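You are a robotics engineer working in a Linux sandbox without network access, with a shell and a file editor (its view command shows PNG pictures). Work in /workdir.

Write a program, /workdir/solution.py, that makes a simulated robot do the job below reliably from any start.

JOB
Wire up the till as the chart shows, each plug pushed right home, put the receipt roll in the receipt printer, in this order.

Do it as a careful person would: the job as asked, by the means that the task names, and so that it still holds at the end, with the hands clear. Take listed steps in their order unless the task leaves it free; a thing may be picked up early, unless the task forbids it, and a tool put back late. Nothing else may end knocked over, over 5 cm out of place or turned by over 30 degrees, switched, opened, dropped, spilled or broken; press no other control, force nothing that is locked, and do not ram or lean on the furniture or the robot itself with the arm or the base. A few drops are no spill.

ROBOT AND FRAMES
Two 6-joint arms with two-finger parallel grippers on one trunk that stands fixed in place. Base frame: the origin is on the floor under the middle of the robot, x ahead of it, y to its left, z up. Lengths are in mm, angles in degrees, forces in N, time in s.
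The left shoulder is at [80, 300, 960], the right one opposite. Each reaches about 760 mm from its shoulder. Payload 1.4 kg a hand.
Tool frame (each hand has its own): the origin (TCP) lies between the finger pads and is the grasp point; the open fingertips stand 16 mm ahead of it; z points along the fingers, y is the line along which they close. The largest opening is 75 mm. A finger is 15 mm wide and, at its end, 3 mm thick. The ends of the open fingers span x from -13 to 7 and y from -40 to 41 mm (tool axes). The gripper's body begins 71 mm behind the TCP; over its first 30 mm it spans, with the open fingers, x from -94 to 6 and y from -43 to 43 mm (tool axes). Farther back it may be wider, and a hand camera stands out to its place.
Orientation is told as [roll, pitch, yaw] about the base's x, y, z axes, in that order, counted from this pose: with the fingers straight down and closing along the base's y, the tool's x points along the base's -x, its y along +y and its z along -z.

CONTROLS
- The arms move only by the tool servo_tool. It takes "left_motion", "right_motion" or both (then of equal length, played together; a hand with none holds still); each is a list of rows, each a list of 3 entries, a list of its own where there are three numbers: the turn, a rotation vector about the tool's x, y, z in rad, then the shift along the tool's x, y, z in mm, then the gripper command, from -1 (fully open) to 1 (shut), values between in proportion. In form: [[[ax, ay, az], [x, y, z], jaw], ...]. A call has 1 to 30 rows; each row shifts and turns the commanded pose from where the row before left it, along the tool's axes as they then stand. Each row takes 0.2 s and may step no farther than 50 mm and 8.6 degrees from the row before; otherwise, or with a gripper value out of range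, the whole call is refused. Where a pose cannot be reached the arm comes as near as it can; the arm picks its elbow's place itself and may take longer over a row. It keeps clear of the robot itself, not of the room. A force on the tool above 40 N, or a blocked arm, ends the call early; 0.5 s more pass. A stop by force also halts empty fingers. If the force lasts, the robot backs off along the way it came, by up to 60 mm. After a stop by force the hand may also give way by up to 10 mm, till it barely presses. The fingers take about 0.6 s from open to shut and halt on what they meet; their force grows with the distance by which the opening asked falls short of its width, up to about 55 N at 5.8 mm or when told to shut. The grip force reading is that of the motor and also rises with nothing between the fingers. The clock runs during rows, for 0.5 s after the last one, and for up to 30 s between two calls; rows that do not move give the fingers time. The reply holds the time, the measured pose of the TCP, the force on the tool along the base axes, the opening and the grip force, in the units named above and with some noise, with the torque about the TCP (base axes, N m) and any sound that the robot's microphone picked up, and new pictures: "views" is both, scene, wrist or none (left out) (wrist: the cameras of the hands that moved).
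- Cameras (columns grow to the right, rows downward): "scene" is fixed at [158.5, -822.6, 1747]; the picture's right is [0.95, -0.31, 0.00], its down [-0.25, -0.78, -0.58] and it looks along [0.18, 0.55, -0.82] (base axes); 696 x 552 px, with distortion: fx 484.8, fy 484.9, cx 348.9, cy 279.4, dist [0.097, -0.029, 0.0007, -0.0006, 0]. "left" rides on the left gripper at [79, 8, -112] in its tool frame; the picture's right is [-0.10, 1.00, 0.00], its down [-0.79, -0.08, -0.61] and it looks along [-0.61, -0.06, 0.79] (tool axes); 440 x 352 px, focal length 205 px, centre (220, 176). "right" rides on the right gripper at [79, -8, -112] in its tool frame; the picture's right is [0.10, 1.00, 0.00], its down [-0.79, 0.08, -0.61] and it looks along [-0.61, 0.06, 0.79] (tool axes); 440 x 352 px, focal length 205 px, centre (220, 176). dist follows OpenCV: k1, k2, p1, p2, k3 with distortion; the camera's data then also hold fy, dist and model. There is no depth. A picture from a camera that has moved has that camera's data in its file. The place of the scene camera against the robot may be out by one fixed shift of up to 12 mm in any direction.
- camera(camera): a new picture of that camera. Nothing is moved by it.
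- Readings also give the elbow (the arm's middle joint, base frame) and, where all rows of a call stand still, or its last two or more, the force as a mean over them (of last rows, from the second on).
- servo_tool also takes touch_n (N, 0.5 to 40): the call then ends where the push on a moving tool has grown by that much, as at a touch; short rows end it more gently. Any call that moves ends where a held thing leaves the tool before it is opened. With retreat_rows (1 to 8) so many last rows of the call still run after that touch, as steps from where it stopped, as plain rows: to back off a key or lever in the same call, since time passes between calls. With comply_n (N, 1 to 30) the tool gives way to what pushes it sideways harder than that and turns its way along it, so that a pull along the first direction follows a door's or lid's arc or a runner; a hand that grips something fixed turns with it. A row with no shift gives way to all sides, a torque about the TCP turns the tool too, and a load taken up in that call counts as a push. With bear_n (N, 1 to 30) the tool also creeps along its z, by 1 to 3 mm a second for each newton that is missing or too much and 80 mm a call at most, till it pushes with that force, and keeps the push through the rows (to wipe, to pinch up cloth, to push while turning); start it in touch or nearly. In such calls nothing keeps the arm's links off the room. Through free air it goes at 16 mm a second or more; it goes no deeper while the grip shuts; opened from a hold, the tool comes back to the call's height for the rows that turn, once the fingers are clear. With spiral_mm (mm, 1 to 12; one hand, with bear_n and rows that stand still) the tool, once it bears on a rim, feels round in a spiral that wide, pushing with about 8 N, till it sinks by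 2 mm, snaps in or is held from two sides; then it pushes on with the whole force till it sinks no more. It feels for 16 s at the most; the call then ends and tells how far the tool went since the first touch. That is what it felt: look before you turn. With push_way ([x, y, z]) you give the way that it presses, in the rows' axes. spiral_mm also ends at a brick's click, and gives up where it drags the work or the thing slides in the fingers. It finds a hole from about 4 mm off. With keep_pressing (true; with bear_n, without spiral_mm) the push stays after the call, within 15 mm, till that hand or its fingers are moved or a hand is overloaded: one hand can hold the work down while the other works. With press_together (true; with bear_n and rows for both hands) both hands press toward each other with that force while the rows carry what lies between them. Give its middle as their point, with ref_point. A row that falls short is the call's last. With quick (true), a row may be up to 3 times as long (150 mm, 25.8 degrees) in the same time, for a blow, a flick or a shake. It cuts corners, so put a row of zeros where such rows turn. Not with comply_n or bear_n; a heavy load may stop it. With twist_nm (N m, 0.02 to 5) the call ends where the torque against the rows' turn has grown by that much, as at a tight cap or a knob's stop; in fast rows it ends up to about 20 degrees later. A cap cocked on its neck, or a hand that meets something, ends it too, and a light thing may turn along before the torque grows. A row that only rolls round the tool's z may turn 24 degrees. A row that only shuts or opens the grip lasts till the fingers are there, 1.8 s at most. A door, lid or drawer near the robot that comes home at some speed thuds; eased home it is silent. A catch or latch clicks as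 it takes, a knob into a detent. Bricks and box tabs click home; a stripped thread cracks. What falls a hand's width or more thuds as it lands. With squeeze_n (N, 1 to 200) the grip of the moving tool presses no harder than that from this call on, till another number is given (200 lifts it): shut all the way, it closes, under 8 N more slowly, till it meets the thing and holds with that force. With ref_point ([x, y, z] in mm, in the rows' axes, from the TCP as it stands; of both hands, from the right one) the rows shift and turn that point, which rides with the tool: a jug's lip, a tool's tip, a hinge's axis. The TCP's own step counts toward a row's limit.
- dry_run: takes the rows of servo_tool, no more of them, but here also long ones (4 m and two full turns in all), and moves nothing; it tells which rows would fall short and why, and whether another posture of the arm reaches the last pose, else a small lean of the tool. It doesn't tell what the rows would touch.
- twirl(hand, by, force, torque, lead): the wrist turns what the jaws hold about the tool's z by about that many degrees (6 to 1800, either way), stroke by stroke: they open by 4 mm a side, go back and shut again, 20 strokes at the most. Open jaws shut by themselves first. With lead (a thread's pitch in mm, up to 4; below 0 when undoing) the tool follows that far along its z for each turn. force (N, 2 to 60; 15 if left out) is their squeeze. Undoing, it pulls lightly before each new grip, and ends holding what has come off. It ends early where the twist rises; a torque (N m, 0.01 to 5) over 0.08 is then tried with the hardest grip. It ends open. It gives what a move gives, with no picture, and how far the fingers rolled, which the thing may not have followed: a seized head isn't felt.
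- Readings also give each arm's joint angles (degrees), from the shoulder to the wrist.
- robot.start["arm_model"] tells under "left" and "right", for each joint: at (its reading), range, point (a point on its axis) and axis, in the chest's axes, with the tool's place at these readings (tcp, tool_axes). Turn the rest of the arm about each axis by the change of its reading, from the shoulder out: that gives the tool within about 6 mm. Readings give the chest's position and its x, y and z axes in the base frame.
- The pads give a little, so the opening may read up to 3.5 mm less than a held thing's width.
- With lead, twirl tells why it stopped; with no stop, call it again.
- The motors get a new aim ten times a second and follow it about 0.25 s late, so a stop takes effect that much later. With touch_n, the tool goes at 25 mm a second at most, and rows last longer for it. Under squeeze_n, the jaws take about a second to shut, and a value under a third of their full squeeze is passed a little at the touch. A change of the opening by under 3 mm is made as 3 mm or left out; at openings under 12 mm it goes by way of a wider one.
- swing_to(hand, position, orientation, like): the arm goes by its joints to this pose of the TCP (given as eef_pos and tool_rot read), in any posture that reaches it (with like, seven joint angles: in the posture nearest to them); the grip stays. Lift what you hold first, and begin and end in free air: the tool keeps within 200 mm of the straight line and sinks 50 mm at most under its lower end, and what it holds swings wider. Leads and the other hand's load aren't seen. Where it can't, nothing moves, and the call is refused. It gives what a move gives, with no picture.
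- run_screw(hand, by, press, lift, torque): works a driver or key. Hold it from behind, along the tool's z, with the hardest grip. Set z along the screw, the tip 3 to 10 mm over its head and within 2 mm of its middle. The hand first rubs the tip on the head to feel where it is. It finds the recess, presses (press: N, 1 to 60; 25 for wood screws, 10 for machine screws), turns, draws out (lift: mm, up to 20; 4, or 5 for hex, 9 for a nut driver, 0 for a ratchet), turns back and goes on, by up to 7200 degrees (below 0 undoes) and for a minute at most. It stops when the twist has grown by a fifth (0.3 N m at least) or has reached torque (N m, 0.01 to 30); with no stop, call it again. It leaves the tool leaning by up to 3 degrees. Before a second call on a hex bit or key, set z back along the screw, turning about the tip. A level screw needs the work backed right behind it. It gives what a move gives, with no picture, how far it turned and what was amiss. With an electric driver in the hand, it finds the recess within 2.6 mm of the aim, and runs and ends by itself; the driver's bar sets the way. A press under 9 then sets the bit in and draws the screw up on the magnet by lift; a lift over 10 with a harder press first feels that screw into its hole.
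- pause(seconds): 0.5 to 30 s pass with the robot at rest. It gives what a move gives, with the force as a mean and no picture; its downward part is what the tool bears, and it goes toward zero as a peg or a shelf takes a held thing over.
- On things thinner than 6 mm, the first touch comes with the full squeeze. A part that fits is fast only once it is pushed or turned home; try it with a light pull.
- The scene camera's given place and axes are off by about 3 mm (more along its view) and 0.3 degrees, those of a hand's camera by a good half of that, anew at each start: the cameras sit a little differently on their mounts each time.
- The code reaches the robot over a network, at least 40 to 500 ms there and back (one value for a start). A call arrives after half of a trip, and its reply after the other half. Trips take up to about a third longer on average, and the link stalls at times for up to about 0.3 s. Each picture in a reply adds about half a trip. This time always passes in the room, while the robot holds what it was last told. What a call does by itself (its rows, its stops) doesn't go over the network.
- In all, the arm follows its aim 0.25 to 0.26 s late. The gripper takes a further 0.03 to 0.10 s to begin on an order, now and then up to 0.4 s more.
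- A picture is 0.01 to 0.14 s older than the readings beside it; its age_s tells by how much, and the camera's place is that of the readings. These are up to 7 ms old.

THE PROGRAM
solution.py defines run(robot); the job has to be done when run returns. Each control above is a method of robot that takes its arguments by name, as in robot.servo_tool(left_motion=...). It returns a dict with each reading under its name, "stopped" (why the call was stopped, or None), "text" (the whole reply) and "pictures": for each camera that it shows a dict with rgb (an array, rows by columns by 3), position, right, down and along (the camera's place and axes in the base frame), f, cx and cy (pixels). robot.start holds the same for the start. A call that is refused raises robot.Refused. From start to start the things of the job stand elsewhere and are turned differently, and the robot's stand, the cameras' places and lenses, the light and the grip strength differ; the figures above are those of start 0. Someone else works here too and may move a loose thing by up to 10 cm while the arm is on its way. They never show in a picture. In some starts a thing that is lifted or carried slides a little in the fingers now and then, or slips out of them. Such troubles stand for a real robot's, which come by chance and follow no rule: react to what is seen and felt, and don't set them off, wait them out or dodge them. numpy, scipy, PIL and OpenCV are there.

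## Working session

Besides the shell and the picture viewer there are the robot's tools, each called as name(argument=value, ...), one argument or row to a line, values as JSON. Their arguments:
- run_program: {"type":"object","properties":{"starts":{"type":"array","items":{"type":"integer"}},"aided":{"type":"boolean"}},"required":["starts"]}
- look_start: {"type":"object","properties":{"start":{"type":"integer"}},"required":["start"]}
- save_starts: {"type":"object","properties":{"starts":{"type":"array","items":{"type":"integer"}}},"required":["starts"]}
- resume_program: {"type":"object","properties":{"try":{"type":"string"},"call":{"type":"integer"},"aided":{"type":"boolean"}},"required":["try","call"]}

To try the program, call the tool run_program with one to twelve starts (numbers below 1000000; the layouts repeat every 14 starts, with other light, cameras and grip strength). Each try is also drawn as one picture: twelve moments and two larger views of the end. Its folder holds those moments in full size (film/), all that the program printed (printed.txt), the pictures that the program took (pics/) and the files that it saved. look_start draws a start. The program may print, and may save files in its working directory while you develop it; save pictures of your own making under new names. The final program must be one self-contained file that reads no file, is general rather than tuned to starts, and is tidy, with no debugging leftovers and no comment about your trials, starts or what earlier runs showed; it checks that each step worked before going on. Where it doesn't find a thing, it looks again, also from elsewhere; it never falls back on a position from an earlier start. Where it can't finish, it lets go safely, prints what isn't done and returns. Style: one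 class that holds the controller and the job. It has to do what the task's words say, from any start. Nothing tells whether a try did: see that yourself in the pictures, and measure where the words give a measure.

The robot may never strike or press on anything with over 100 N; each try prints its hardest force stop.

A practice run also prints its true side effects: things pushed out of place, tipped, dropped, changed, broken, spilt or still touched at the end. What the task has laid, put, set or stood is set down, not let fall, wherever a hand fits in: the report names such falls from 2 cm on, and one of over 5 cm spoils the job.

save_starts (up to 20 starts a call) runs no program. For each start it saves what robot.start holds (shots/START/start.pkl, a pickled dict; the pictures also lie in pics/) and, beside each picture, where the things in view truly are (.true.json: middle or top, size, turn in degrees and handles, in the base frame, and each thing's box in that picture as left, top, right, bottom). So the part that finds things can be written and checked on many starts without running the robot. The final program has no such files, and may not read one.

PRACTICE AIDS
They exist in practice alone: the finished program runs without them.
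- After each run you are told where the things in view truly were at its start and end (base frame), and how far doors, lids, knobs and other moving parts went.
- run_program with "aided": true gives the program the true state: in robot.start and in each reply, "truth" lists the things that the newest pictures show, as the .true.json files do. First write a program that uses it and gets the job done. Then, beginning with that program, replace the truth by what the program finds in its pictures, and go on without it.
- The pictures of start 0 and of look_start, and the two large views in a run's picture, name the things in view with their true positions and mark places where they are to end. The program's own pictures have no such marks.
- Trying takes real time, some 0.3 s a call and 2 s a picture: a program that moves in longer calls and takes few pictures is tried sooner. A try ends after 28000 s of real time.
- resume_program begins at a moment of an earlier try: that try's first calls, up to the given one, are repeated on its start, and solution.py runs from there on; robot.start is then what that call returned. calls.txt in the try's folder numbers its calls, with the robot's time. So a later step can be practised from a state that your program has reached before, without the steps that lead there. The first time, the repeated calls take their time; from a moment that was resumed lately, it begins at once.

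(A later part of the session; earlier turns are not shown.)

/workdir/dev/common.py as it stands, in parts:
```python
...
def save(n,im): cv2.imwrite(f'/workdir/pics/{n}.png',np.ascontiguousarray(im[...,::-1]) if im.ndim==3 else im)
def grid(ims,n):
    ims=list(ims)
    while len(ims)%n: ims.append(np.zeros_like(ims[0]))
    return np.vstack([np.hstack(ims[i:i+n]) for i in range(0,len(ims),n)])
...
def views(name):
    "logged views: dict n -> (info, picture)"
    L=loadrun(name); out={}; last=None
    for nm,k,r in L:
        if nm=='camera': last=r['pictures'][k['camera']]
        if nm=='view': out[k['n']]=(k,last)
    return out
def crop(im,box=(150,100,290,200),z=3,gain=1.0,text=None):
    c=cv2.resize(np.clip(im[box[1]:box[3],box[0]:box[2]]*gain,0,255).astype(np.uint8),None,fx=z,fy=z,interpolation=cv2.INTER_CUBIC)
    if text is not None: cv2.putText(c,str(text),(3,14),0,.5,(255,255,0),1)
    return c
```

```bash
cd /workdir && cat src/e_core.py src/f_job.py
```

```text
# ---------------------------------------------------------------- the robot and its job

JOINTS = [0, 1, 3, 4, 5, 6]  # the readings that belong to real joints
SLACK = np.array([0.33, 1.1, 0.88, 0.85, 0.75, 0.72])  # degrees a joint trails its aim, through friction
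STIFFNESS = np.array([80.0, 80.0, 80.0, 10.0, 10.0, 10.0])  # N m per rad
STILL = 3  # rows that let an arm come to rest


class TillJob:
    def __init__(self, robot):
        self.robot, self.reply = robot, robot.start
        self.arms = [self.make_arm(name, first) for name, first in (("left", 6), ("right", 21))]
        self.rough = self.till = np.eye(4)  # the till in the base frame: first guess and best estimate
        self.errors, self.fixes, self.fit = np.zeros(len(ERROR_SPREAD)), [], None
        self.plugs, self.roll = [], None
        self.litter = {colour: np.zeros(TABLE_GRID.shape[:2], np.float32) for colour in PAINT}

    def make_arm(self, name, first):
        start = self.robot.start
        model, chest = start["arm_model"][name], np.array(start["chest position"])
        axes, limits = np.array(model["axis"])[JOINTS], np.array(model["range"])[JOINTS].T
        arm = SimpleNamespace(
            name=name, side=1 if name == "left" else -1, axes=axes / np.linalg.norm(axes, axis=1)[:, None],
            points=np.array(model["point"])[JOINTS] + chest, zero=np.array(model["at"])[JOINTS],
            limits=limits,
            tool=frame(model["tcp"] + chest, Rotation.from_matrix(np.transpose(model["tool_axes"])).as_matrix()),
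            joints=np.array(start[name + "_joint angles"])[JOINTS], slack=np.array([-SLACK, SLACK]),
            errors=slice(first, first + 15), travel=0.0, opening=FULL_OPENING, width=FULL_OPENING, held=None,
            table=np.array([-0.2, 0.15]))
        arm.aim = arm.joints.copy()
        arm.mount = inverse(forward(arm, arm.joints)[0]) @ make_view(start["pictures"][name]).pose
        return arm

    # ------------------------------------------------------------ where the hands truly are

    def model(self, arm, joints, drift=0):
        """The hand's and its camera's pose, and how the camera's changes with the errors and the joints."""
        offsets, stand, mount = np.split(self.errors[arm.errors], [6, 9])
        tool, jacobian = forward(arm, joints + offsets + drift)
        hand = inverse(self.till) @ shifted(tool, stand)
        camera = hand @ nudged(arm.mount, mount)

        def at_camera(axes, pivot):
            change = np.kron(np.eye(2), axes)
            change[:3, 3:] = np.radians(np.cross(axes.T, camera[:3, 3] - pivot)).T
            return change

        by_joints = at_camera(self.till[:3, :3].T, hand[:3, 3]) @ jacobian
        by_errors = np.zeros((6, len(self.errors)))
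        by_errors[:, :6] = -at_camera(self.till[:3, :3].T, 0)
        by_errors[:, arm.errors] = np.hstack([by_joints, -by_errors[:, :3], np.kron(np.eye(2), hand[:3, :3])])
        return hand, camera, by_errors, by_joints

    def likeness(self, arm, joints, travel):
        """Covariance of the joints' leftover error in this posture with that at each fix."""
        apart = np.linalg.norm([fix.joints - joints for fix in self.fixes], axis=1)
        since = np.abs([fix.travel - travel for fix in self.fixes])
        return ([fix.arm is arm for fix in self.fixes]
                * (DRIFT ** 2 * np.exp(-(apart / 50) ** 2 / 2) + PLAY ** 2 * np.exp(-since / 15)))

    def calibrate(self):
        """Fit the till's place and the arms' errors to all camera poses measured so far."""
        self.fixes = self.fixes[-120:]
        likeness = np.kron([self.likeness(fix.arm, fix.joints, fix.travel) for fix in self.fixes], np.ones((6, 6)))
        for _ in range(3 if len(self.fixes) < 12 else 1):
            _, cameras, by_errors, by_joints = zip(*(self.model(fix.arm, fix.joints) for fix in self.fixes))
            misses = np.concatenate([difference(fix.pose, camera) for fix, camera in zip(self.fixes, cameras)])
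            by_errors, by_joints = np.vstack(by_errors), np.vstack(by_joints)
            trust = np.linalg.inv((by_errors * ERROR_SPREAD ** 2) @ by_errors.T + likeness * (by_joints @ by_joints.T)
                                  + block_diag(*(fix.noise for fix in self.fixes)))
            weights = trust @ (misses + by_errors @ self.errors)
            self.errors = ERROR_SPREAD ** 2 * (weights @ by_errors)
            self.till = nudged(self.rough, self.errors[:6])
        self.fit = SimpleNamespace(by_errors=by_errors, by_joints=by_joints, trust=trust, weights=weights)

    def drift(self, arm, joints):
        if not self.fixes:
            return np.zeros(6)
        travel = arm.travel + np.linalg.norm(joints - arm.joints)
        return np.repeat(self.likeness(arm, joints, travel), 6) * self.fit.weights @ self.fit.by_joints

    def hand(self, arm, joints=None):
        joints = arm.joints if joints is None else joints
        return self.model(arm, joints, self.drift(arm, joints))[0]

    def joints_for(self, arm, pose, near=None):
        """The joint readings at which the hand is truly at this pose, or None if it is out of reach."""
        offsets, stand, _ = np.split(self.errors[arm.errors], [6, 9])
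        goal = shifted(self.till @ pose, -stand)
        if near is None:
            wrist = carry(goal, [-43, 0, -240]) - arm.points[0]
            near = np.array([-arm.side * np.degrees(np.arctan2(wrist[1], wrist[0])), 25, 90, 30, 90, 0]) - offsets
        joints, miss = solve_joints(arm, goal, near + offsets)
        return None if miss > 0.5 else joints - offsets - self.drift(arm, joints - offsets)

    def look(self, arm):
        """Take a picture with a hand's camera; the sockets in it improve the calibration."""
        view = make_view(self.robot.camera(camera=arm.name)["pictures"][arm.name])
        arm.joints = solve_joints(arm, view.pose @ inverse(arm.mount), arm.joints, 0)[0]
        view.hand, view.pose, by_errors, by_joints = self.model(arm, arm.joints, self.drift(arm, arm.joints))
        view.mount = inverse(view.hand) @ view.pose
        self.mask_gripper(view, arm)
        unmarked = view.free.copy()
        for plug in self.plugs:
            pose = view.pose @ plug.in_camera if plug is arm.held else plug.pose
            if carry(inverse(view.pose), pose[:3, 3])[2] > 60:
                cover(view.free, project(view, carry(pose, plug_corners(plug.colour))), 2)
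        covariance = ((by_errors * ERROR_SPREAD ** 2) @ by_errors.T + (DRIFT ** 2 + PLAY ** 2) * by_joints @ by_joints.T
                      + np.diag([0.3] * 3 + [0.1] * 3) ** 2)
        if self.fixes:
            shared = ((by_errors * ERROR_SPREAD ** 2) @ self.fit.by_errors.T
                      + by_joints @ self.fit.by_joints.T * np.repeat(self.likeness(arm, arm.joints, arm.travel), 6))
            covariance -= shared @ self.fit.trust @ shared.T
        view.marks, pose, noise = track(view, covariance)
        if view.marks:
            self.fixes.append(SimpleNamespace(arm=arm, joints=arm.joints, travel=arm.travel, pose=pose, noise=noise))
            self.calibrate()
            view.hand, view.pose, _, _ = self.model(arm, arm.joints, self.drift(arm, arm.joints))
            view.mount = inverse(view.hand) @ view.pose
        view.free = unmarked
        hue = table_hue(view)
        view.table = arm.table = arm.table if hue is None else hue
        return view

    @staticmethod
    def mask_gripper(view, arm):
        view.free[GRIPPER_ROW:] = 0
        for side in (1, -1):
            finger = (FINGER + [0, arm.width / 2, 0]) * [1, side, 1]
            cover(view.free, project(view, finger, arm.mount), 5)

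    # ------------------------------------------------------------ moving

    def take(self, reply):
        """Note the readings of a reply."""
        self.reply = reply
        for arm in self.arms:
            tool = frame(reply[arm.name + "_eef_pos"], euler(*reply[arm.name + "_tool_rot"]) @ FINGERS_DOWN)
            joints = solve_joints(arm, tool, np.array(reply[arm.name + "_joint angles"])[JOINTS], 0)[0]
            arm.travel += max(0.0, np.linalg.norm(joints - arm.joints) - 0.15)
            arm.joints, arm.width = joints, reply[arm.name + "_width"]

    def drive(self, arm, aims, still=STILL, **options):
        """Lead the joints' aims through these values; False if the robot stopped on the way."""
        jaw, rows, reached = 1 - 2 * arm.opening / FULL_OPENING, [], []
        pose = forward(arm, arm.aim)[0]
        for aim in list(aims) + [aims[-1] if len(aims) else arm.aim] * still:
            for step in between(pose, forward(arm, aim)[0], 45, 8):
                move, pose = inverse(pose) @ step, step
                rows.append([turn_vector(move[:3, :3]).tolist(), move[:3, 3].tolist(), jaw])
                reached.append(aim)
        for first in range(0, len(rows), 30):
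            self.take(self.robot.servo_tool(**{arm.name + "_motion": rows[first:first + 30]}, **options))
            if self.reply["stopped"] or "commanded pose" in self.reply["text"]:
                arm.aim = arm.joints.copy()
                return False
        arm.aim = reached[-1]
        return True

    def follow(self, arm, poses, pace=30.0):
        """Move the hand through these poses at pace mm a row, leading each joint by its slack."""
        pose, joints, lead, aims = self.hand(arm), arm.joints, arm.aim - arm.joints, []
        for goal in poses:
            for pose in between(pose, goal, pace, pace / 5):
                following = self.joints_for(arm, pose, joints)
                if following is None or np.abs(following - joints).max() > 30:
                    return False
                change, joints = following - joints, following
                lead = np.where(change > 0.03, arm.slack[1], np.where(change < -0.03, arm.slack[0], lead))
                aims.append(joints + 0.85 * lead)
        return self.drive(arm, aims)

    def settle(self, arm, goal, within=1.0, tries=6):
        """Correct the joints' aims until the hand is within so many mm of the goal."""
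        for _ in range(tries):
            miss = difference(goal, self.hand(arm))
            if np.linalg.norm(miss * [1, 1, 1, 0.7, 0.7, 0.7]) < within:
                return True
            joints = self.joints_for(arm, goal, arm.joints)
            if joints is None:
                return False
            before, gap, want = arm.joints, arm.aim - arm.joints, joints - arm.joints
            lead = np.where(want > 0, np.maximum(gap, 0.85 * arm.slack[1]), np.minimum(gap, 0.85 * arm.slack[0]))
            if not self.drive(arm, [np.where(np.abs(want) > 0.025 * within, joints + lead, arm.aim)]):
                return False
            moved, gap = arm.joints - before, arm.aim - arm.joints
            for way, sign in enumerate((-1, 1)):
                arm.slack[way] = np.where((sign * moved > 0.04) & (np.abs(gap) < 2 * SLACK), gap, arm.slack[way])
        return False

    def set_jaws(self, arm, opening, **options):
        arm.opening = opening
        self.drive(arm, [], still=6, **options)

    # ------------------------------------------------------------ finding a way

    def obstacles(self):
        boxes = [box[:2] for box in DEVICES.values()] + BACKGROUND
        for plug in self.plugs:
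            if plug.socket:
                boxes.append(SOCKETS[plug.socket][1] + np.array([(-42, -9, -7), (0, 9, 7)]))
        if self.roll is not None:
            rim = carry(self.roll, shape_of("roll")[0])
            boxes.append((rim.min(0), rim.max(0)))
        return np.array(boxes)

    def clearance(self, poses, opening, load=np.zeros((0, 3))):
        """The least distance of the hand and its load from the obstacles, at any of these poses."""
        balls, boxes = np.vstack([hand_balls(opening), np.c_[load, np.zeros(len(load))]]), self.obstacles()
        return min((box_distance(carry(pose, balls[:, :3])[:, None], boxes[:, 0], boxes[:, 1]) - balls[:, 3:]).min()
                   for pose in poses)

    def reaches(self, arm, poses, joints=None):
        """Whether the arm can pass through these poses without a jump of its joints."""
        for pose in poses:
            before, joints = joints, self.joints_for(arm, pose, joints)
            if joints is None or (before is not None and np.abs(joints - before).max() > 30):
                return False
        return True

    def travel(self, arm, goal, height=150.0, load=np.zeros((0, 3))):
        """Take the hand to a pose by the shortest free way that crosses at this height or more."""
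        start = self.hand(arm)
        margin = min(15, self.clearance([start, goal], arm.opening, load) - 3)
        ways = []
        for level in height + np.array([0, 50, 100]):
            for back in (1000, -70, -110, -160):
                stops = [start] + [shifted(pose, [min(0, back - pose[0, 3]), 0, max(0, level - pose[2, 3])])
                                   for pose in (start, goal)] + [goal]
                ways.append([pose for a, b in zip(stops, stops[1:]) for pose in between(a, b, 30, 6)])
        for way in sorted(ways, key=len):
            if self.clearance(way, arm.opening, load) >= margin and self.reaches(arm, way, arm.joints):
                return self.follow(arm, way)
        return False

    def find_till(self):
        views = [make_view(self.robot.start["pictures"][name]) for name in ("left", "right", "scene")]
        for view, arm in zip(views, self.arms):
            self.mask_gripper(view, arm)
        self.rough = self.till = rough_places(views)[0]
```

```bash
cd /workdir && cat dev/dbg.py dev/exp.py dev/common.py
```

```text
# ======================================================== development only
import pickle as _pk, time as _time
np.set_printoptions(precision=2,suppress=True,linewidth=220)
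_LOG=[]; _F=open('dbg.txt','a',buffering=1); _DEPTH=[0]
def say(*a): print('%4d'%sum(l[0] in _CALLS for l in _LOG),' '*_DEPTH[0],*a,file=_F)
_CALLS=('servo_tool','camera','pause','swing_to')
class Rec:
    def __init__(s,robot): s._r=robot; s.start=robot.start; s.Refused=robot.Refused; _LOG.append(('start',{},robot.start))
    def __getattr__(s,n):
        def f(**k):
            r=getattr(s._r,n)(**k); _LOG.append((n,k,r))
            extra=[l for l in r['text'].split('\n') if not l.startswith(('left_','right_','chest','time','stops so far','picture','{','left joints','right joints'))]
            if extra and n!='camera': say('!!',extra)
            return r
        return f
def pose6(T): return np.r_[T[:3,3],Rotation.from_matrix(T[:3,:3]).as_euler('xyz',degrees=True)].round(1)
def hand6(T): return pose6(T@frame(axes=FINGERS_DOWN))
def dump(): _pk.dump(_LOG,open('log.pkl','wb'))
_look=TillJob.look
def look(self,arm,*a,**k):
    before=self.hand(arm); v=_look(self,arm,*a,**k)
    say('look',arm.name,'marks',v.marks,'hand',hand6(v.hand),'corr',difference(v.hand,before).round(1))
    _LOG.append(('view',dict(arm=arm.name,n=sum(l[0] in _CALLS for l in _LOG),pose=v.pose,hand=v.hand,mount=v.mount,marks=v.marks,joints=arm.joints,width=arm.width,travel=arm.travel,till=self.till,nominal=arm.mount,
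        fix=(self.fixes[-1].pose,self.fixes[-1].noise) if v.marks else None,held=None if arm.held is None else (arm.held.colour,arm.held.in_camera),plugs=[(p.colour,p.pose) for p in self.plugs]),self.reply))
    return v
TillJob.look=look
def tool(x,y,z,yaw=0,tilt=0,roll=0): return frame((x,y,z),hand_axes(yaw,tilt,roll))
def grasp_pose(plug,tilt,opening,lean=0,skew=0):
    axes=euler(yaw=heading(plug))@hand_axes(skew,tilt,lean); pose=frame(plug[:3,3]-axes@PAD,axes)
    low=carry(pose,hand_balls(opening)[:70,:3])[:,2].min(); return shifted(pose,[0,0,-low])
def st(j,a): r=j.reply; return hand6(j.hand(a)),'F',r[a.name+'_force'],r[a.name+'_moment'],'w',a.width,r[a.name+'_finger_force']
def one(j,a,colour,pick,socket,off=(0,0)):
    v=j.look(a); X=read_table(v); say([(round(s,2),c,pose6(p)) for s,c,p in X.plugs if c==colour])
    P=pick([p for s,c,p in X.plugs if c==colour]); W=PLUG[colour][1]
    j.set_jaws(a,W+22); g=grasp_pose(P,47,W+22); say('clear',j.clearance([g],W+22))
    say(j.travel(a,shifted(g,[0,0,45]),120))
    for dz in (12,-1):
        v=j.look(a); P,sh=fit_outline(v,P,colour,(4,4,2,1,1,4)); say('plug',sh,pose6(P))
        g=shifted(grasp_pose(P,47,W+22),[0,0,dz+P[2,3]-PLUG[colour][2]/2]); j.follow(a,[g],12); j.settle(a,g,1.2,3 if dz>0 else 1); say(difference(g,j.hand(a)),*st(j,a))
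    v=j.look(a); P,sh=fit_outline(v,P,colour,(2,2,2,1,1,3)); say('plug',sh,pose6(P))
    j.set_jaws(a,0); say(*st(j,a))
    plug=SimpleNamespace(colour=colour,pose=P,in_camera=inverse(v.pose)@P,socket=None); j.plugs.append(plug); a.held=plug
    def inhand():
        v=j.look(a); P,sh=fit_outline(v,v.pose@plug.in_camera,colour,(1,3,2,1.5,2,2)); plug.in_camera=inverse(v.pose)@P
        G=v.mount@plug.in_camera; say('in hand',round(sh,2),pose6(frame(axes=hand_axes(0,47))@G),'at',pose6(P)); return G
    G=inhand(); j.follow(a,[shifted(j.hand(a),[0,0,60])]); G=inhand()
    L,_,_,_,N=PLUG[colour]; S=SOCKETS[socket][1]+[0,*off]
    at=lambda d:frame(S+[d-L/2-N,0,0])@inverse(G)
    say(j.travel(a,at(-50),140)); G=inhand()
    j.follow(a,[at(-18)],12); j.settle(a,at(-18),1,3); G=inhand()
    j.follow(a,[at(-4)],6); j.settle(a,at(-4),.5,5); G=inhand(); j.settle(a,at(-4),.5,6); say('nose',difference(j.hand(a),at(0)))
    for d in np.r_[-1:N+9:3]:
        j.follow(a,[at(d)],2); say('aim',d,'nose',difference(j.hand(a),at(0)),*st(j,a)[1:],a.aim-a.joints)
    inhand()
    base=a.aim.copy(); J=forward(a,a.joints)[1]; dq=np.degrees(np.degrees(J[:3]).T@(j.till[:3,0])/1000/STIFFNESS)
    for F in (5,10,15,20,25,30):
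        ok=j.drive(a,[base+dq*(F-2.5),base+dq*F]); say('push',F,'nose',difference(j.hand(a),at(0)),*st(j,a)[1:],a.aim-a.joints)
        if not ok or 'click' in j.reply['text']: break
    inhand(); j.drive(a,[base]); say('nose',difference(j.hand(a),at(0))); j.follow(a,[j.hand(a)]); inhand()
    j.set_jaws(a,W+14); a.held=None; plug.pose=frame(S-[L/2,0,0]); j.look(a)
    j.follow(a,[shifted(j.hand(a),[-10,0,50])],12); plug.socket=socket; j.look(a)
def run(robot):
    j=TillJob(Rec(robot))
    try:
        j.find_till(); L,R=j.arms
        for a,y in ((R,-130),(L,20)):
            j.set_jaws(a,0); j.travel(a,tool(-130,y,170,0,30)); j.look(a)
            for p in (tool(-100,y-40,110,-25,40),tool(-100,y+40,110,25,40),tool(-140,y+a.side*270,150,0,0)):
                j.follow(a,[p]); j.look(a)
        one(j,L,'yellow',lambda l:max(l,key=lambda p:p[1,3]),'receipt printer')
        j.travel(L,tool(-140,300,150))
        one(j,L,'white',lambda l:max(l,key=lambda p:p[1,3]),'power supply')
        j.travel(L,tool(-140,400,170))
        one(j,R,'blue',lambda l:min(l,key=lambda p:p[1,3]),'scanner')
    finally: dump()
import cv2, numpy as np, pickle, json
from scipy.spatial.transform import Rotation as Rot
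def load(i): return pickle.load(open(f'/workdir/shots/{i}/start.pkl','rb'))
def proj(p,P):
    P=np.asarray(P,float); d=P-p['position']
    z=d@p['along']; x=d@p['right']/z; y=d@p['down']/z
    if 'dist' in p:
        k1,k2,p1,p2,k3=p['dist'][:5]; r=x*x+y*y; g=1+k1*r+k2*r*r+k3*r**3
        x,y=x*g+2*p1*x*y+p2*(r+2*x*x), y*g+p1*(r+2*y*y)+2*p2*x*y
    return np.stack([p['cx']+p['f']*x,p['cy']+p.get('fy',p['f'])*y],-1)
def ortho(p,z,xr=(200,900),yr=(-750,700),s=1.0):
    X,Y=np.meshgrid(np.arange(xr[1],xr[0],-s),np.arange(yr[1],yr[0],-s),indexing='ij')
    uv=proj(p,np.stack([X,Y,np.full_like(X,z)],-1).astype(float)).astype(np.float32)
    return cv2.remap(p['rgb'],uv[...,0],uv[...,1],cv2.INTER_CUBIC)
def save(n,im): cv2.imwrite(f'/workdir/pics/{n}.png',np.ascontiguousarray(im[...,::-1]) if im.ndim==3 else im)
def grid(ims,n):
    ims=list(ims)
    while len(ims)%n: ims.append(np.zeros_like(ims[0]))
    return np.vstack([np.hstack(ims[i:i+n]) for i in range(0,len(ims),n)])
def truth(i):
    T={}
    for c in ['scene','left','right']:
        for t in json.load(open(f'/workdir/shots/{i}/pics/000_{c}.true.json'))['things']: T[(t['name'],tuple(t['centre']))]=t
    return list(T.values())
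def station(i):
    "pose of frame with roll at (-50,+325)"
    t=[t for t in truth(i%14) if t['name']=='receipt roll'][0]
    R=Rot.from_euler('z',t['yaw'],degrees=True).as_matrix()
    return np.array([*t['centre'][:2],740.])-R@[-50,325,0],R
def sortho(p,st,z,xr=(-300,450),yr=(-650,500),s=1.0):
    X,Y=np.meshgrid(np.arange(xr[1],xr[0],-s),np.arange(yr[1],yr[0],-s),indexing='ij')
    uv=proj(p,np.stack([X,Y,np.full_like(X,z)],-1).astype(float)@st[1].T+st[0]).astype(np.float32)
    return cv2.remap(p['rgb'],uv[...,0],uv[...,1],cv2.INTER_CUBIC)
def face(p,st,x=0,yr=(-430,290),zr=(-10,150),s=0.5):
    Z,Y=np.meshgrid(np.arange(zr[1],zr[0],-s),np.arange(yr[1],yr[0],-s),indexing='ij')
    uv=proj(p,np.stack([np.full_like(Y,x),Y,Z],-1).astype(float)@st[1].T+st[0]).astype(np.float32)
    return cv2.remap(p['rgb'],uv[...,0],uv[...,1],cv2.INTER_CUBIC)
def loadrun(name):
    return pickle.load(open(f'/workdir/runs/{name}/log.pkl','rb'))
def true_station(i):
    o,S=station(i); T=np.eye(4); T[:3,:3]=S; T[:3,3]=o+S@[-4.2,0,0]; return T
np.set_printoptions(precision=2,suppress=True,linewidth=200)
def views(name):
    "logged views: dict n -> (info, picture)"
    L=loadrun(name); out={}; last=None
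    for nm,k,r in L:
        if nm=='camera': last=r['pictures'][k['camera']]
        if nm=='view': out[k['n']]=(k,last)
    return out
def crop(im,box=(150,100,290,200),z=3,gain=1.0,text=None):
    c=cv2.resize(np.clip(im[box[1]:box[3],box[0]:box[2]]*gain,0,255).astype(np.uint8),None,fx=z,fy=z,interpolation=cv2.INTER_CUBIC)
    if text is not None: cv2.putText(c,str(text),(3,14),0,.5,(255,255,0),1)
    return c
```

```bash
cd /workdir; ls runs; ls runs/009*; cat runs/009*/dbg.txt | cut -c1-230 | head -150
```

```text
002_start9
003_start2
004_start2
004_start4
004_start8
005_start2
006_start2
008_start8
009_start8
calls.txt
dbg.txt
film
film.png
log.pkl
pics
printed.txt
solution.py
   3  look right marks 8 hand [-126.5 -127.4  166.7   -0.6  -29.2    0.9] corr [ 2.6 -0.8 -0.6 -0.6  0.2  0.3]
   5  look right marks 7 hand [-102.5 -166.7  110.4    0.   -39.7  -24.6] corr [-1.1  0.7  1.   0.  -0.1  0.1]
   7  look right marks 4 hand [-99.6 -94.6 107.9  -0.2 -39.8  25. ] corr [ 2.4 -1.3  0.4 -0.1 -0.3 -0.3]
   9  look right marks 2 hand [-141.2 -404.   148.8    0.1   -0.2   -0.2] corr [ 1.1 -3.6 -0.1 -0.  -0.4 -0.3]
  12  look left marks 7 hand [-132.5   22.   165.9    0.2  -26.8   -2. ] corr [-1.5  3.3 -5.6  0.5  3.1 -1.5]
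  14  look left marks 5 hand [-100.   -17.1  111.1    0.3  -40.1  -25.1] corr [-0.7  0.6 -0.1  0.2 -0.3 -0. ]
  16  look left marks 5 hand [-98.6  58.3 111.1  -0.1 -39.7  24.5] corr [ 1.9 -1.4  0.9 -0.  -0.  -0.3]
  18  look left marks 0 hand [-142.5  290.4  150.9   -0.     0.1    0.2] corr [-0.1  0.   0.1  0.  -0.  -0.1]
  19  look left marks 0 hand [-142.4  290.4  150.9   -0.     0.1    0.2] corr [ 0.1 -0.  -0.  -0.  -0.  -0. ]
  19  [(np.float64(0.96), 'yellow', array([-112.9,  311.8,    6.7,   -0.2,    0. ,   85.4]))]
  20  clear 72.14026895363881
  21  True
  22  look left marks 0 hand [-116.1  309.3   56.6    1.1  -46.6   84.6] corr [ 1.3  1.1  0.4  0.2  0.  -0.1]
  22  plug 0.9090909090909091 [-110.   308.3    5.9   -0.4   -0.4   85.9]
  25  [-0.48  0.06  0.3   0.03  0.07 -0.12] [-109.8  303.7   26.    -0.1  -47.    86.1] F [-3.5, 3.3, 2.0] [-0.04, 0.08, -0.05] w 38.0 0.0
  26  look left marks 0 hand [-108.5  304.7   26.2   -0.   -47.2   85.9] corr [ 1.3  1.   0.2  0.2  0.  -0.2]
  26  plug 0.8936170212765957 [-109.9  308.8    5.4   -0.3   -0.8   85.8]
  28  [-2.26 -0.55 -3.13  0.05  0.41  0.06] [-108.   304.9   15.9   -0.6  -47.    86.2] F [-2.4, 0.1, 7.4] [-0.12, 0.2, 0.08] w 38.0 0.0
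  29  look left marks 0 hand [-106.8  305.6   16.4   -0.5  -47.2   86. ] corr [ 1.2  0.7  0.6  0.2  0.1 -0.1]
  29  plug 0.6666666666666666 [-110.4  309.     5.    -0.2   -1.    86.3]
  30  [-111.4  306.    15.5    0.8  -47.3   85. ] F [-1.8, -1.0, 5.5] [-0.07, 0.14, -0.02] w 15.2 50.0
  31  look left marks 0 hand [-110.1  306.8   16.1    0.9  -47.5   84.9] corr [ 1.3  0.8  0.6  0.2  0.1 -0.1]
  31  in hand 0.11 [  3.    3.9 -11.3   0.1  -1.5   0.6] at [-113.9  310.1    4.9    0.7   -2.    86.1]
  33  look left marks 0 hand [-106.6  306.6   75.4    0.4  -47.5   85.2] corr [ 1.   1.   0.7  0.2  0.1 -0.1]
  33  in hand 0.11 [  2.9   3.9 -11.2   0.1  -1.7   0.6] at [-110.3  310.    64.2    0.4   -2.2   86.1]
  34  True
  35  look left marks 1 hand [-82.  129.2  45.1   0.9 -44.5  -1.1] corr [ 1.7  0.7  0.2  0.  -0.1  0.1]
  35  in hand 0.09 [  2.9   4.  -10.8   0.   -2.3   0.6] at [-79.6 133.3  34.2   0.7   0.2   0.2]
  40  look left marks 1 hand [-46.8 125.6  47.    0.  -44.4  -0.6] corr [ 0.6 -2.1 -0.9  0.   0.1 -0.3]
  40  in hand 0.15 [  2.8   3.1 -11.1   0.2  -1.9   0.7] at [-44.4 128.7  35.8   0.2   0.7   0.1]
  47  look left marks 1 hand [-33.5 127.9  48.    0.2 -45.   -1. ] corr [ 0.7  0.5  0.1  0.2 -0.  -0.1]
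  47  in hand 0.13 [  2.8   1.8 -11.1   0.1  -2.2   0.8] at [-31.  129.6  36.8   0.3  -0.2  -0.1]
  53  nose [-2.71 -0.91  1.43  0.06  0.01  0.01]
  54  aim -1 nose [-1.8  -0.03  1.52  0.06 -0.09  0.1 ] F [-5.4, 2.2, 1.9] [-0.08, -0.1, 0.08] w 15.0 49.9 [-0.06  1.11 -0.61 -1.47 -0.56 -0.29]
  55  aim 2 nose [-0.84  0.87 -0.17  0.12  0.11  0.08] F [-6.3, 2.6, 2.0] [-0.02, -0.01, 0.09] w 15.0 50.1 [-0.07  1.11 -1.06 -1.21 -0.51 -0.31]
  56  aim 5 nose [-0.57  1.08 -0.54  0.31  0.41 -0.  ] F [-8.1, 3.1, 2.8] [-0.05, -0.13, 0.09] w 15.0 49.3 [-0.24  1.37 -1.38 -0.01 -0.59 -0.36]
  57  aim 8 nose [ 0.19  1.2  -0.59  0.71  0.92 -0.07] F [-8.9, 3.2, 4.5] [-0.05, -0.18, 0.11] w 15.0 50.2 [-0.41  1.56 -1.3  -1.19 -0.74 -0.37]
  58  aim 11 nose [ 0.76  1.42 -0.45  1.18  1.31 -0.38] F [-11.8, 3.9, 6.6] [-0.05, -0.11, 0.06] w 15.0 50.4 [-0.59  1.82 -1.4  -3.1  -0.83 -0.11]
  59  aim 14 nose [ 1.23  1.54 -0.51  1.46  1.71 -0.3 ] F [-13.0, 3.2, 9.4] [-0.02, -0.11, 0.09] w 15.0 49.6 [-0.8   2.05 -1.48 -3.78 -1.07 -0.23]
  60  aim 17 nose [ 2.82  1.74 -0.32  1.52  1.81 -0.23] F [-14.8, 5.3, 9.1] [-0.06, -0.17, 0.08] w 15.0 50.6 [-0.89  2.25 -1.7  -3.92 -1.18 -0.42]
  61  aim 20 nose [ 3.18  1.84 -0.28  1.59  2.21 -0.36] F [-16.3, 4.9, 10.5] [-0.1, -0.21, 0.11] w 15.0 50.1 [-0.98  2.57 -1.97 -4.37 -1.06 -0.47]
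  62  look left marks 1 hand [-24.8 128.3  51.3   2.  -42.8  -2.7] corr [ 1.4 -1.8  1.9  0.1 -0.2 -0.1]
  62  in hand 0.16 [  2.7   2.  -11.2   0.1  -2.4   0.8] at [-22.9 130.6  39.9   1.6   1.7  -0.4]
  63  push 5 nose [ 5.61  1.47  2.42  1.44  1.85 -0.18] F [-19.2, 4.7, 9.5] [-0.05, -0.04, 0.12] w 15.0 50.0 [-1.4   2.05 -3.03 -9.4   0.4  -0.46]
  64  push 10 nose [ 7.64  1.95  3.37  1.37  1.55 -0.05] F [-24.3, 6.3, 9.1] [-0.14, 0.06, 0.06] w 15.0 49.9 [ -1.87   1.51  -4.1  -14.3    1.86  -0.38]
  65  push 15 nose [9.27 2.73 3.92 1.3  1.25 0.08] F [-26.2, 4.2, 10.8] [-0.08, 0.21, 0.05] w 15.0 50.0 [ -2.33   0.97  -5.32 -19.04   3.32  -0.28]
  66  push 20 nose [11.    3.32  4.57  1.3   0.95  0.28] F [-31.5, 3.6, 9.9] [-0.09, 0.23, 0.02] w 15.0 50.5 [ -2.86   0.39  -6.42 -23.92   4.66  -0.25]
  67  !! ['stopped in row 5 (left hand): the arm was blocked; the commanded pose is now the measured one']
  67  push 25 nose [ 6.67  0.62  3.14  1.1   1.87 -0.13] F [-2.0, -0.1, 2.1] [-0.1, -0.07, 0.01] w 15.0 50.0 [0. 0. 0. 0. 0. 0.]
  68  look left marks 1 hand [-23.3 127.9  51.5   1.4 -42.7  -2.2] corr [-0.6 -1.  -1.3  0.1  0.2 -0.3]
  68  in hand 0.22 [  2.6   2.  -11.2   0.1  -2.4   0.8] at [-21.5 130.1  40.2   1.2   1.8  -0.4]
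  69  nose [ 5.7   0.53  0.62  1.06  2.11 -0.37]
  71  look left marks 1 hand [-23.  128.3  51.    1.3 -42.7  -2.2] corr [ 0.8 -0.4  0.7  0.1 -0.  -0.2]
  71  in hand 0.22 [  2.6   2.  -11.2   0.   -2.8   0.9] at [-21.2 130.4  39.6   1.1   1.5  -0.4]
  73  look left marks 1 hand [-14.8 127.3  50.8   0.7 -43.9  -1.5] corr [ 0.8 -0.3  0.   0.1 -0.  -0.1]
  75  look left marks 3 hand [-19.1 132.5  99.9   1.1 -45.   -1. ] corr [ 0.4  1.5 -0.5  0.1  0.1 -0. ]
  77  look left marks 0 hand [-142.7  301.2  147.8    0.5   -1.3    0.9] corr [-0.1 -0.3 -0.1  0.  -0.  -0.1]
  77  [(np.float64(0.57), 'white', array([-19.1, 301.2,   6. ,  -0. ,   0.1,  14.8])), (np.float64(0.95), 'white', array([-198.5,  365.3,    6.6,   -0.2,   -0. ,   92. ]))]
  78  clear 115.46351299708653
  79  True
  80  look left marks 0 hand [-194.   364.7   57.3   -1.6  -47.    94. ] corr [ 1.2  1.1  0.5  0.2  0.  -0.1]
  80  plug 1.0 [-196.9  361.2    6.1   -0.2   -0.5   91.5]
  83  [-0.32 -0.04 -0.11 -0.05  0.13 -0.11] [-196.5  356.7   27.    -0.2  -47.    91.7] F [-1.1, 0.0, -3.8] [-0.11, -0.06, 0.04] w 35.0 0.0
  84  look left marks 0 hand [-195.1  357.7   27.4   -0.1  -47.2   91.5] corr [ 1.4  1.   0.4  0.1  0.1 -0.2]
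  84  plug 0.9782608695652174 [-197.5  361.8    6.    -0.1   -0.5   91.9]
  86  [-0.95 -0.29 -2.22 -0.33 -0.09  0.4 ] [-196.4  357.6   16.1    0.1  -47.3   91.4] F [-3.3, -2.0, 8.7] [-0.01, 0.09, 0.07] w 35.2 0.0
  87  look left marks 0 hand [-195.   358.4   16.6    0.2  -47.5   91.2] corr [ 1.3  0.9  0.5  0.2  0.  -0.2]
  87  plug 0.7272727272727273 [-198.1  363.     5.1    0.    -0.    91.8]
  88  [-197.   357.7   15.7    1.4  -47.6   90.5] F [-3.4, 0.6, 8.6] [-0.1, 0.03, 0.01] w 12.0 50.1
  89  look left marks 0 hand [-196.   358.6   16.3    1.4  -47.7   90.3] corr [ 1.   0.9  0.6  0.2  0.  -0.1]
  89  in hand 0.07 [  4.6   1.9 -11.3  -0.    1.1   0.5] at [-198.2  363.2    5.1    0.9    0.3   91.8]
  91  look left marks 0 hand [-193.2  358.5   77.3   -0.3  -47.3   91.8] corr [ 1.3  0.9  0.6  0.2  0.  -0.1]
  91  in hand 0.0 [  4.6   1.9 -11.3  -0.    1.1   0.5] at [-195.2  363.    66.    -0.3    0.8   92. ]
  92  True
  93  look left marks 0 hand [-80.1 233.   35.8   0.4 -48.1  -0.1] corr [ 0.9 -0.2  0.3  0.1 -0.  -0.1]
  93  in hand 0.02 [  4.6   1.9 -11.4  -0.    1.1   0.5] at [-75.3 235.   24.5   0.2   0.    0.6]
  98  look left marks 0 hand [-48.3 233.5  35.9   0.4 -48.   -0.8] corr [ 0.8 -0.5  0.   0.1 -0.1 -0.1]
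  98  in hand 0.09 [  4.5   1.9 -11.5  -0.1   0.6   0.6] at [-43.6 235.4  24.4   0.2  -0.4   0. ]
 105  look left marks 0 hand [-32.  232.8  39.7   0.3 -47.8  -1. ] corr [ 1.2 -0.4 -0.2  0.1 -0.1 -0.1]
 105  in hand 0.09 [  4.4   1.6 -11.5  -0.1   0.3   0.7] at [-27.4 234.4  28.3   0.1  -0.5  -0.1]
 111  nose [-1.39 -0.11  1.67 -0.05 -0.47  0.14]
 112  aim -1 nose [-1.09  0.86  1.38 -0.12 -0.48  0.17] F [-2.7, -0.1, 1.9] [-0.04, -0.02, 0.05] w 12.0 50.6 [ 0.41  0.49 -0.33  0.74 -0.6  -0.21]
 113  aim 2 nose [-1.4   0.97  0.88 -0.06 -0.38  0.24] F [-4.2, -0.2, 4.0] [0.04, 0.07, 0.08] w 12.0 50.0 [ 0.3   0.8  -1.05  1.01 -0.79 -0.33]
 114  aim 5 nose [-0.41  1.06  0.18 -0.06 -0.38  0.24] F [-5.3, 2.0, 2.8] [-0.07, -0.1, 0.05] w 12.0 49.6 [ 0.19  0.89 -1.56  1.42 -0.83 -0.37]
 115  aim 8 nose [-0.17  1.75 -1.78  0.24  0.22  0.21] F [-9.8, 1.7, 6.2] [-0.06, -0.21, 0.03] w 12.0 49.6 [ 0.14  0.89 -1.73  0.96 -0.96 -0.26]
 116  aim 11 nose [ 0.2   1.95 -1.95  0.36  0.62  0.16] F [-13.7, 1.2, 9.3] [-0.06, -0.23, 0.02] w 12.0 49.8 [ 0.08  1.24 -2.03  0.49 -0.99 -0.24]
 117  aim 14 nose [ 0.45  1.85 -1.71  0.48  1.12  0.01] F [-16.4, 1.9, 10.9] [-0.03, -0.25, 0.06] w 12.0 49.8 [ 0.    1.7  -2.25 -0.25 -0.94 -0.24]
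 118  aim 17 nose [ 0.71  2.06 -1.59  0.74  1.62 -0.  ] F [-16.4, 0.8, 12.3] [-0.04, -0.27, 0.05] w 12.0 50.2 [-0.13  2.12 -2.45 -1.27 -1.13 -0.21]
 119  look left marks 0 hand [-28.  235.   38.3   1.4 -45.7  -1.8] corr [ 0.8 -0.5 -0.   0.1 -0.1 -0.1]
 119  in hand 0.11 [  4.3   1.9 -11.6  -0.1   0.3   0.7] at [-23.9 237.   26.6   0.9   1.6  -0.1]
 120  push 5 nose [4.79 2.47 0.23 0.68 1.02 0.12] F [-16.0, 0.7, 7.5] [-0.01, 0.05, 0.06] w 12.0 49.3 [-0.21  1.34 -3.41 -6.39 -0.62 -0.11]
 121  !! ['heard: snap']
 121  push 10 nose [10.96  2.79  0.84  0.75  0.42  0.29] F [-18.3, 0.5, 7.3] [-0.01, 0.02, 0.11] w 12.0 50.0 [ -0.3    0.    -3.84 -11.5   -0.24   0.04]
 122  push 15 nose [12.    2.9   2.1   0.76  0.12  0.39] F [-20.5, 0.6, 5.8] [-0.06, 0.06, 0.02] w 12.0 49.9 [ -0.54  -0.5   -5.26 -16.76   0.17   0.04]
 123  !! ['stopped in row 5 (left hand): the arm was blocked; the commanded pose is now the measured one']
 123  push 20 nose [9.32 1.99 0.38 0.62 0.72 0.25] F [-0.6, -1.8, 1.0] [0.01, -0.04, 0.08] w 12.0 50.0 [0. 0. 0. 0. 0. 0.]
 124  look left marks 0 hand [-19.8 235.   39.8   1.2 -46.5  -1.5] corr [ 0.4 -0.4 -0.5  0.1  0.1 -0.1]
 124  in hand 0.09 [  4.3   1.8 -11.6  -0.1   0.2   0.8] at [-15.6 236.9  28.2   0.8   0.7   0.2]
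 125  nose [ 8.39  1.39 -0.79  0.55  0.92  0.07]
 127  look left marks 0 hand [-20.1 234.4  39.    1.1 -46.3  -1.5] corr [ 1.  -0.5 -0.1  0.1  0.  -0.1]
 127  in hand 0.07 [  4.3   1.5 -11.4  -0.1   0.2   0.8] at [-15.9 236.   27.6   0.7   0.8   0.1]
 129  look left marks 1 hand [-16.4 229.9  42.6   0.5 -47.1  -1.6] corr [ 0.5 -3.8  1.2 -0.1 -0.1 -0.5]
 131  look left marks 1 hand [-18.7 232.3  97.5   0.3 -49.   -1.2] corr [ 1.1  2.8 -0.1  0.2  0.   0.4]
 133  look right marks 2 hand [-138.1 -406.2  149.1   -0.1   -0.4   -0.1] corr [-0.5 -0.7 -0.1 -0.  -0.   0.1]
 133  [(np.float64(0.96), 'blue', array([-112.2, -461.6,    5.5,    0. ,    0.1,  -85.8]))]
 134  clear 66.2064566007713
 135  True
 136  look right marks 0 hand [-110.  -454.8   59.2    0.6  -46.2  -86.3] corr [-0.2  0.7 -0.4 -0.   0.1 -0. ]
 136  plug 0.9344262295081968 [-111.2 -457.1    5.8    0.    -0.6  -86.4]
 138  [0.12 0.03 0.41 0.15 0.64 0.61] [-111.6 -452.7   27.3    0.9  -47.2  -87.7] F [0.8, 0.1, 1.9] [0.16, 0.02, -0.01] w 39.0 0.1
 139  look right marks 0 hand [-111.7 -451.9   27.     0.7  -47.2  -87.6] corr [-0.1  0.8 -0.3 -0.   0.2 -0.1]
 139  plug 1.0 [-111.2 -459.1    5.8   -0.2   -1.   -86.3]
 141  [ 0.89 -1.33 -2.09 -0.1  -0.41 -0.2 ] [-112.3 -453.3   16.8   -0.6  -46.9  -85.7] F [-6.5, 3.8, 8.1] [-0.01, 0.2, -0.19] w 39.2 0.1
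 142  look right marks 0 hand [-112.3 -452.4   16.4   -0.8  -46.9  -85.6] corr [ 0.   0.9 -0.4 -0.   0.1 -0. ]
 142  plug 1.0 [-111.3 -460.1    5.7   -0.2   -0.7  -86. ]
 143  [-111.4 -453.5   16.7   -0.6  -47.2  -85.4] F [-5.7, 3.0, 7.2] [0.1, 0.04, -0.03] w 16.0 49.7
 144  look right marks 0 hand [-111.3 -453.    16.4   -0.9  -47.1  -85.3] corr [ 0.2  0.5 -0.3  0.   0.2 -0.1]
 144  in hand 0.16 [  7.7   0.6 -10.6   0.3  -0.7   0.2] at [-110.2 -460.7    5.8   -0.3   -0.9  -85.8]
 146  look right marks 1 hand [-111.2 -452.8   76.7   -0.4  -46.8  -85.7] corr [-1.2 -0.4 -1.4 -0.   0.2 -0.2]
 146  in hand 0.07 [  8.    0.8 -10.1   0.4  -1.2   0.2] at [-109.9 -460.7   66.6    0.1   -1.   -85.8]
 147  True
 148  look right marks 2 hand [ -82.3 -413.2   43.9    0.2  -45.6   -0.3] corr [-0.   0.4 -0.5  0.  -0.2  0.3]
 148  in hand 0.15 [ 7.7  0.8 -9.9  0.5 -2.5  0.1] at [ -74.9 -412.4   33.8    0.6   -1.1   -0. ]
 153  look right marks 1 hand [ -47.5 -416.4   48.3   -0.6  -45.2   -0.5] corr [ 0.3 -1.3 -0.7 -0.1  0.  -0.2]
 153  in hand 0.15 [ 7.6  0.8 -8.8  0.6 -4.5  0. ] at [ -40.2 -415.8   39.3    0.1   -2.7   -0.9]
 160  look right marks 1 hand [ -35.6 -415.5   45.1   -0.5  -42.3   -0.2] corr [ 0.5 -0.2 -0.6 -0.  -0.  -0.1]
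 160  in hand 0.11 [  7.8   0.7 -11.    0.4  -2.6   0.1] at [ -28.8 -414.9   33.5    0.1    2.1   -0.4]
 166  nose [-5.5   2.24 -0.98  0.11  0.3   0.19]
 167  aim -1 nose [-6.41  2.45 -2.57  0.26  0.5   0.13] F [-3.2, 1.0, 2.5] [0.0, -0.03, 0.09] w 16.0 50.0 [-0.24  1.28 -0.47  0.92  0.23 -0.39]
 168  aim 2 nose [-5.92  2.46 -3.77  0.33  0.6   0.1 ] F [-5.3, 1.2, 1.8] [-0.03, -0.11, 0.05] w 16.0 49.5 [-0.09  1.37 -1.    1.23  0.34 -0.32]
 169  aim 5 nose [-2.53  1.76 -4.5   0.47  0.5  -0.06] F [-5.1, 1.4, 1.5] [-0.07, -0.1, 0.04] w 16.0 50.2 [ 0.04  1.14 -0.95  1.5   0.44 -0.47]
 170  aim 8 nose [-0.62  1.35 -4.92  0.47  0.6  -0.06] F [-6.4, 1.6, 1.8] [-0.03, -0.09, 0.03] w 16.0 50.1 [ 0.14  1.19 -1.1   1.48  0.49 -0.34]
 171  aim 11 nose [-0.52  2.34 -6.22  0.77  1.39 -0.19] F [-6.7, 0.8, 2.5] [-0.02, -0.11, 0.05] w 16.0 50.1 [ 0.12  1.32 -1.12  0.55  0.4  -0.35]
 172  aim 14 nose [-0.14  2.24 -9.93  1.08  2.18 -0.32] F [-6.2, 0.9, 2.4] [-0.01, -0.11, 0.08] w 16.0 49.6 [ 0.26  0.88 -1.03 -0.22  0.43 -0.38]
 173  aim 17 nose [  0.15   2.53 -10.22   0.78   2.39  -0.39] F [-7.6, 1.2, 2.6] [-0.03, -0.12, 0.1] w 16.0 50.4 [ 0.19  1.23 -1.64 -0.68  0.08 -0.28]
 174  look right marks 1 hand [ -30.5 -414.2   39.7    0.3  -42.1   -1. ] corr [ 0.5 -1.1  0.1 -0.1 -0.1 -0.3]
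 174  in hand 0.15 [ 7.8  0.8 -9.9  0.4 -2.1  0.1] at [ -23.6 -413.5   29.1    0.7    2.8   -0.7]
 175  push 5 nose [ 1.64  1.87 -9.04  0.72  2.13 -0.49] F [-12.1, 1.9, 1.8] [-0.01, -0.06, 0.11] w 16.0 49.8 [ 0.55  0.62 -2.88 -6.25 -0.95 -0.26]
 176  push 10 nose [ 2.84  2.07 -8.35  0.64  1.84 -0.45] F [-18.2, 1.7, 1.4] [-0.04, -0.02, 0.07] w 16.0 49.9 [  0.89   0.03  -4.27 -11.54  -2.08  -0.29]
 177  push 15 nose [ 4.15  2.07 -7.36  0.64  1.64 -0.35] F [-21.8, 0.5, 3.3] [0.02, 0.04, 0.1] w 16.0 50.2 [  1.28  -0.55  -5.49 -17.17  -3.1   -0.25]
 178  !! ['stopped in row 5 (right hand): the arm was blocked; the commanded pose is now the measured one']
 178  push 20 nose [ 0.93  1.91 -9.34  0.66  2.44 -0.55] F [0.6, -0.7, -0.3] [-0.01, 0.02, 0.0] w 16.0 50.1 [0. 0. 0. 0. 0. 0.]
 179  look right marks 1 hand [ -31.  -414.2   39.4    0.3  -41.8   -1.1] corr [-0.7 -0.5 -1.   0.   0.1 -0.3]
 179  in hand 0.15 [  7.8   0.8 -10.    0.5  -2.    0.1] at [ -24.1 -413.5   28.7    0.7    3.2   -0.8]
 180  nose [  0.1    1.6  -10.59   0.66   2.58  -0.76]
 182  look right marks 1 hand [ -30.9 -414.3   39.     0.3  -41.8   -1.2] corr [ 0.2 -0.2  0.  -0.  -0.1 -0.1]
 182  in hand 0.16 [ 7.9  0.8 -9.8  0.4 -1.6  0.1] at [ -24.  -413.5   28.5    0.7    3.6   -0.8]
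 184  look right marks 2 hand [ -24.9 -416.2   42.9   -0.   -42.8   -1. ] corr [ 0.4 -0.2 -0.1  0.1 -0.1 -0.1]
 186  look right marks 2 hand [ -34.  -415.4   88.4   -0.1  -43.2   -0.5] corr [ 0.1  3.1 -0.1  0.2  0.1  0.5]
```

View /workdir/start0/pics/000_scene.png

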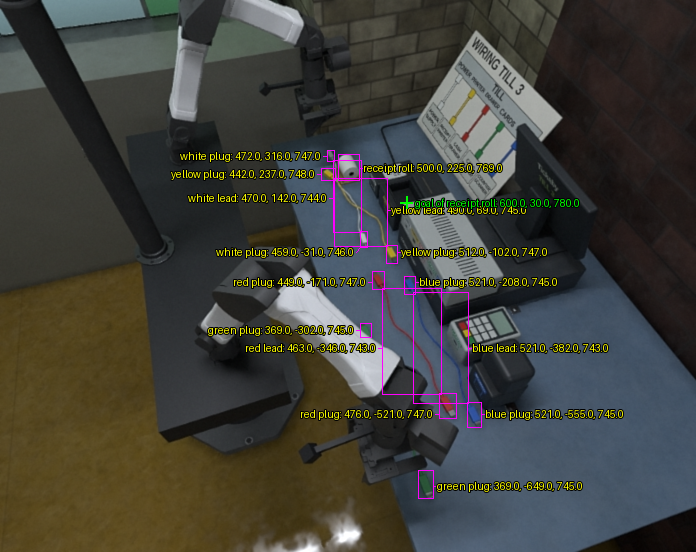

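```bash
cd /workdir/dev && OMP_NUM_THREADS=1 python -c "
from common import *
V=views('009_start8')
ims=[crop(V[n][1]['rgb'],(100,40,340,240),2,1.3,n) for n in (29,33,35,40,47,75,93,105,148,153,160,186)]
save('a',grid(ims,4))
"
```

```text
(no output)
```

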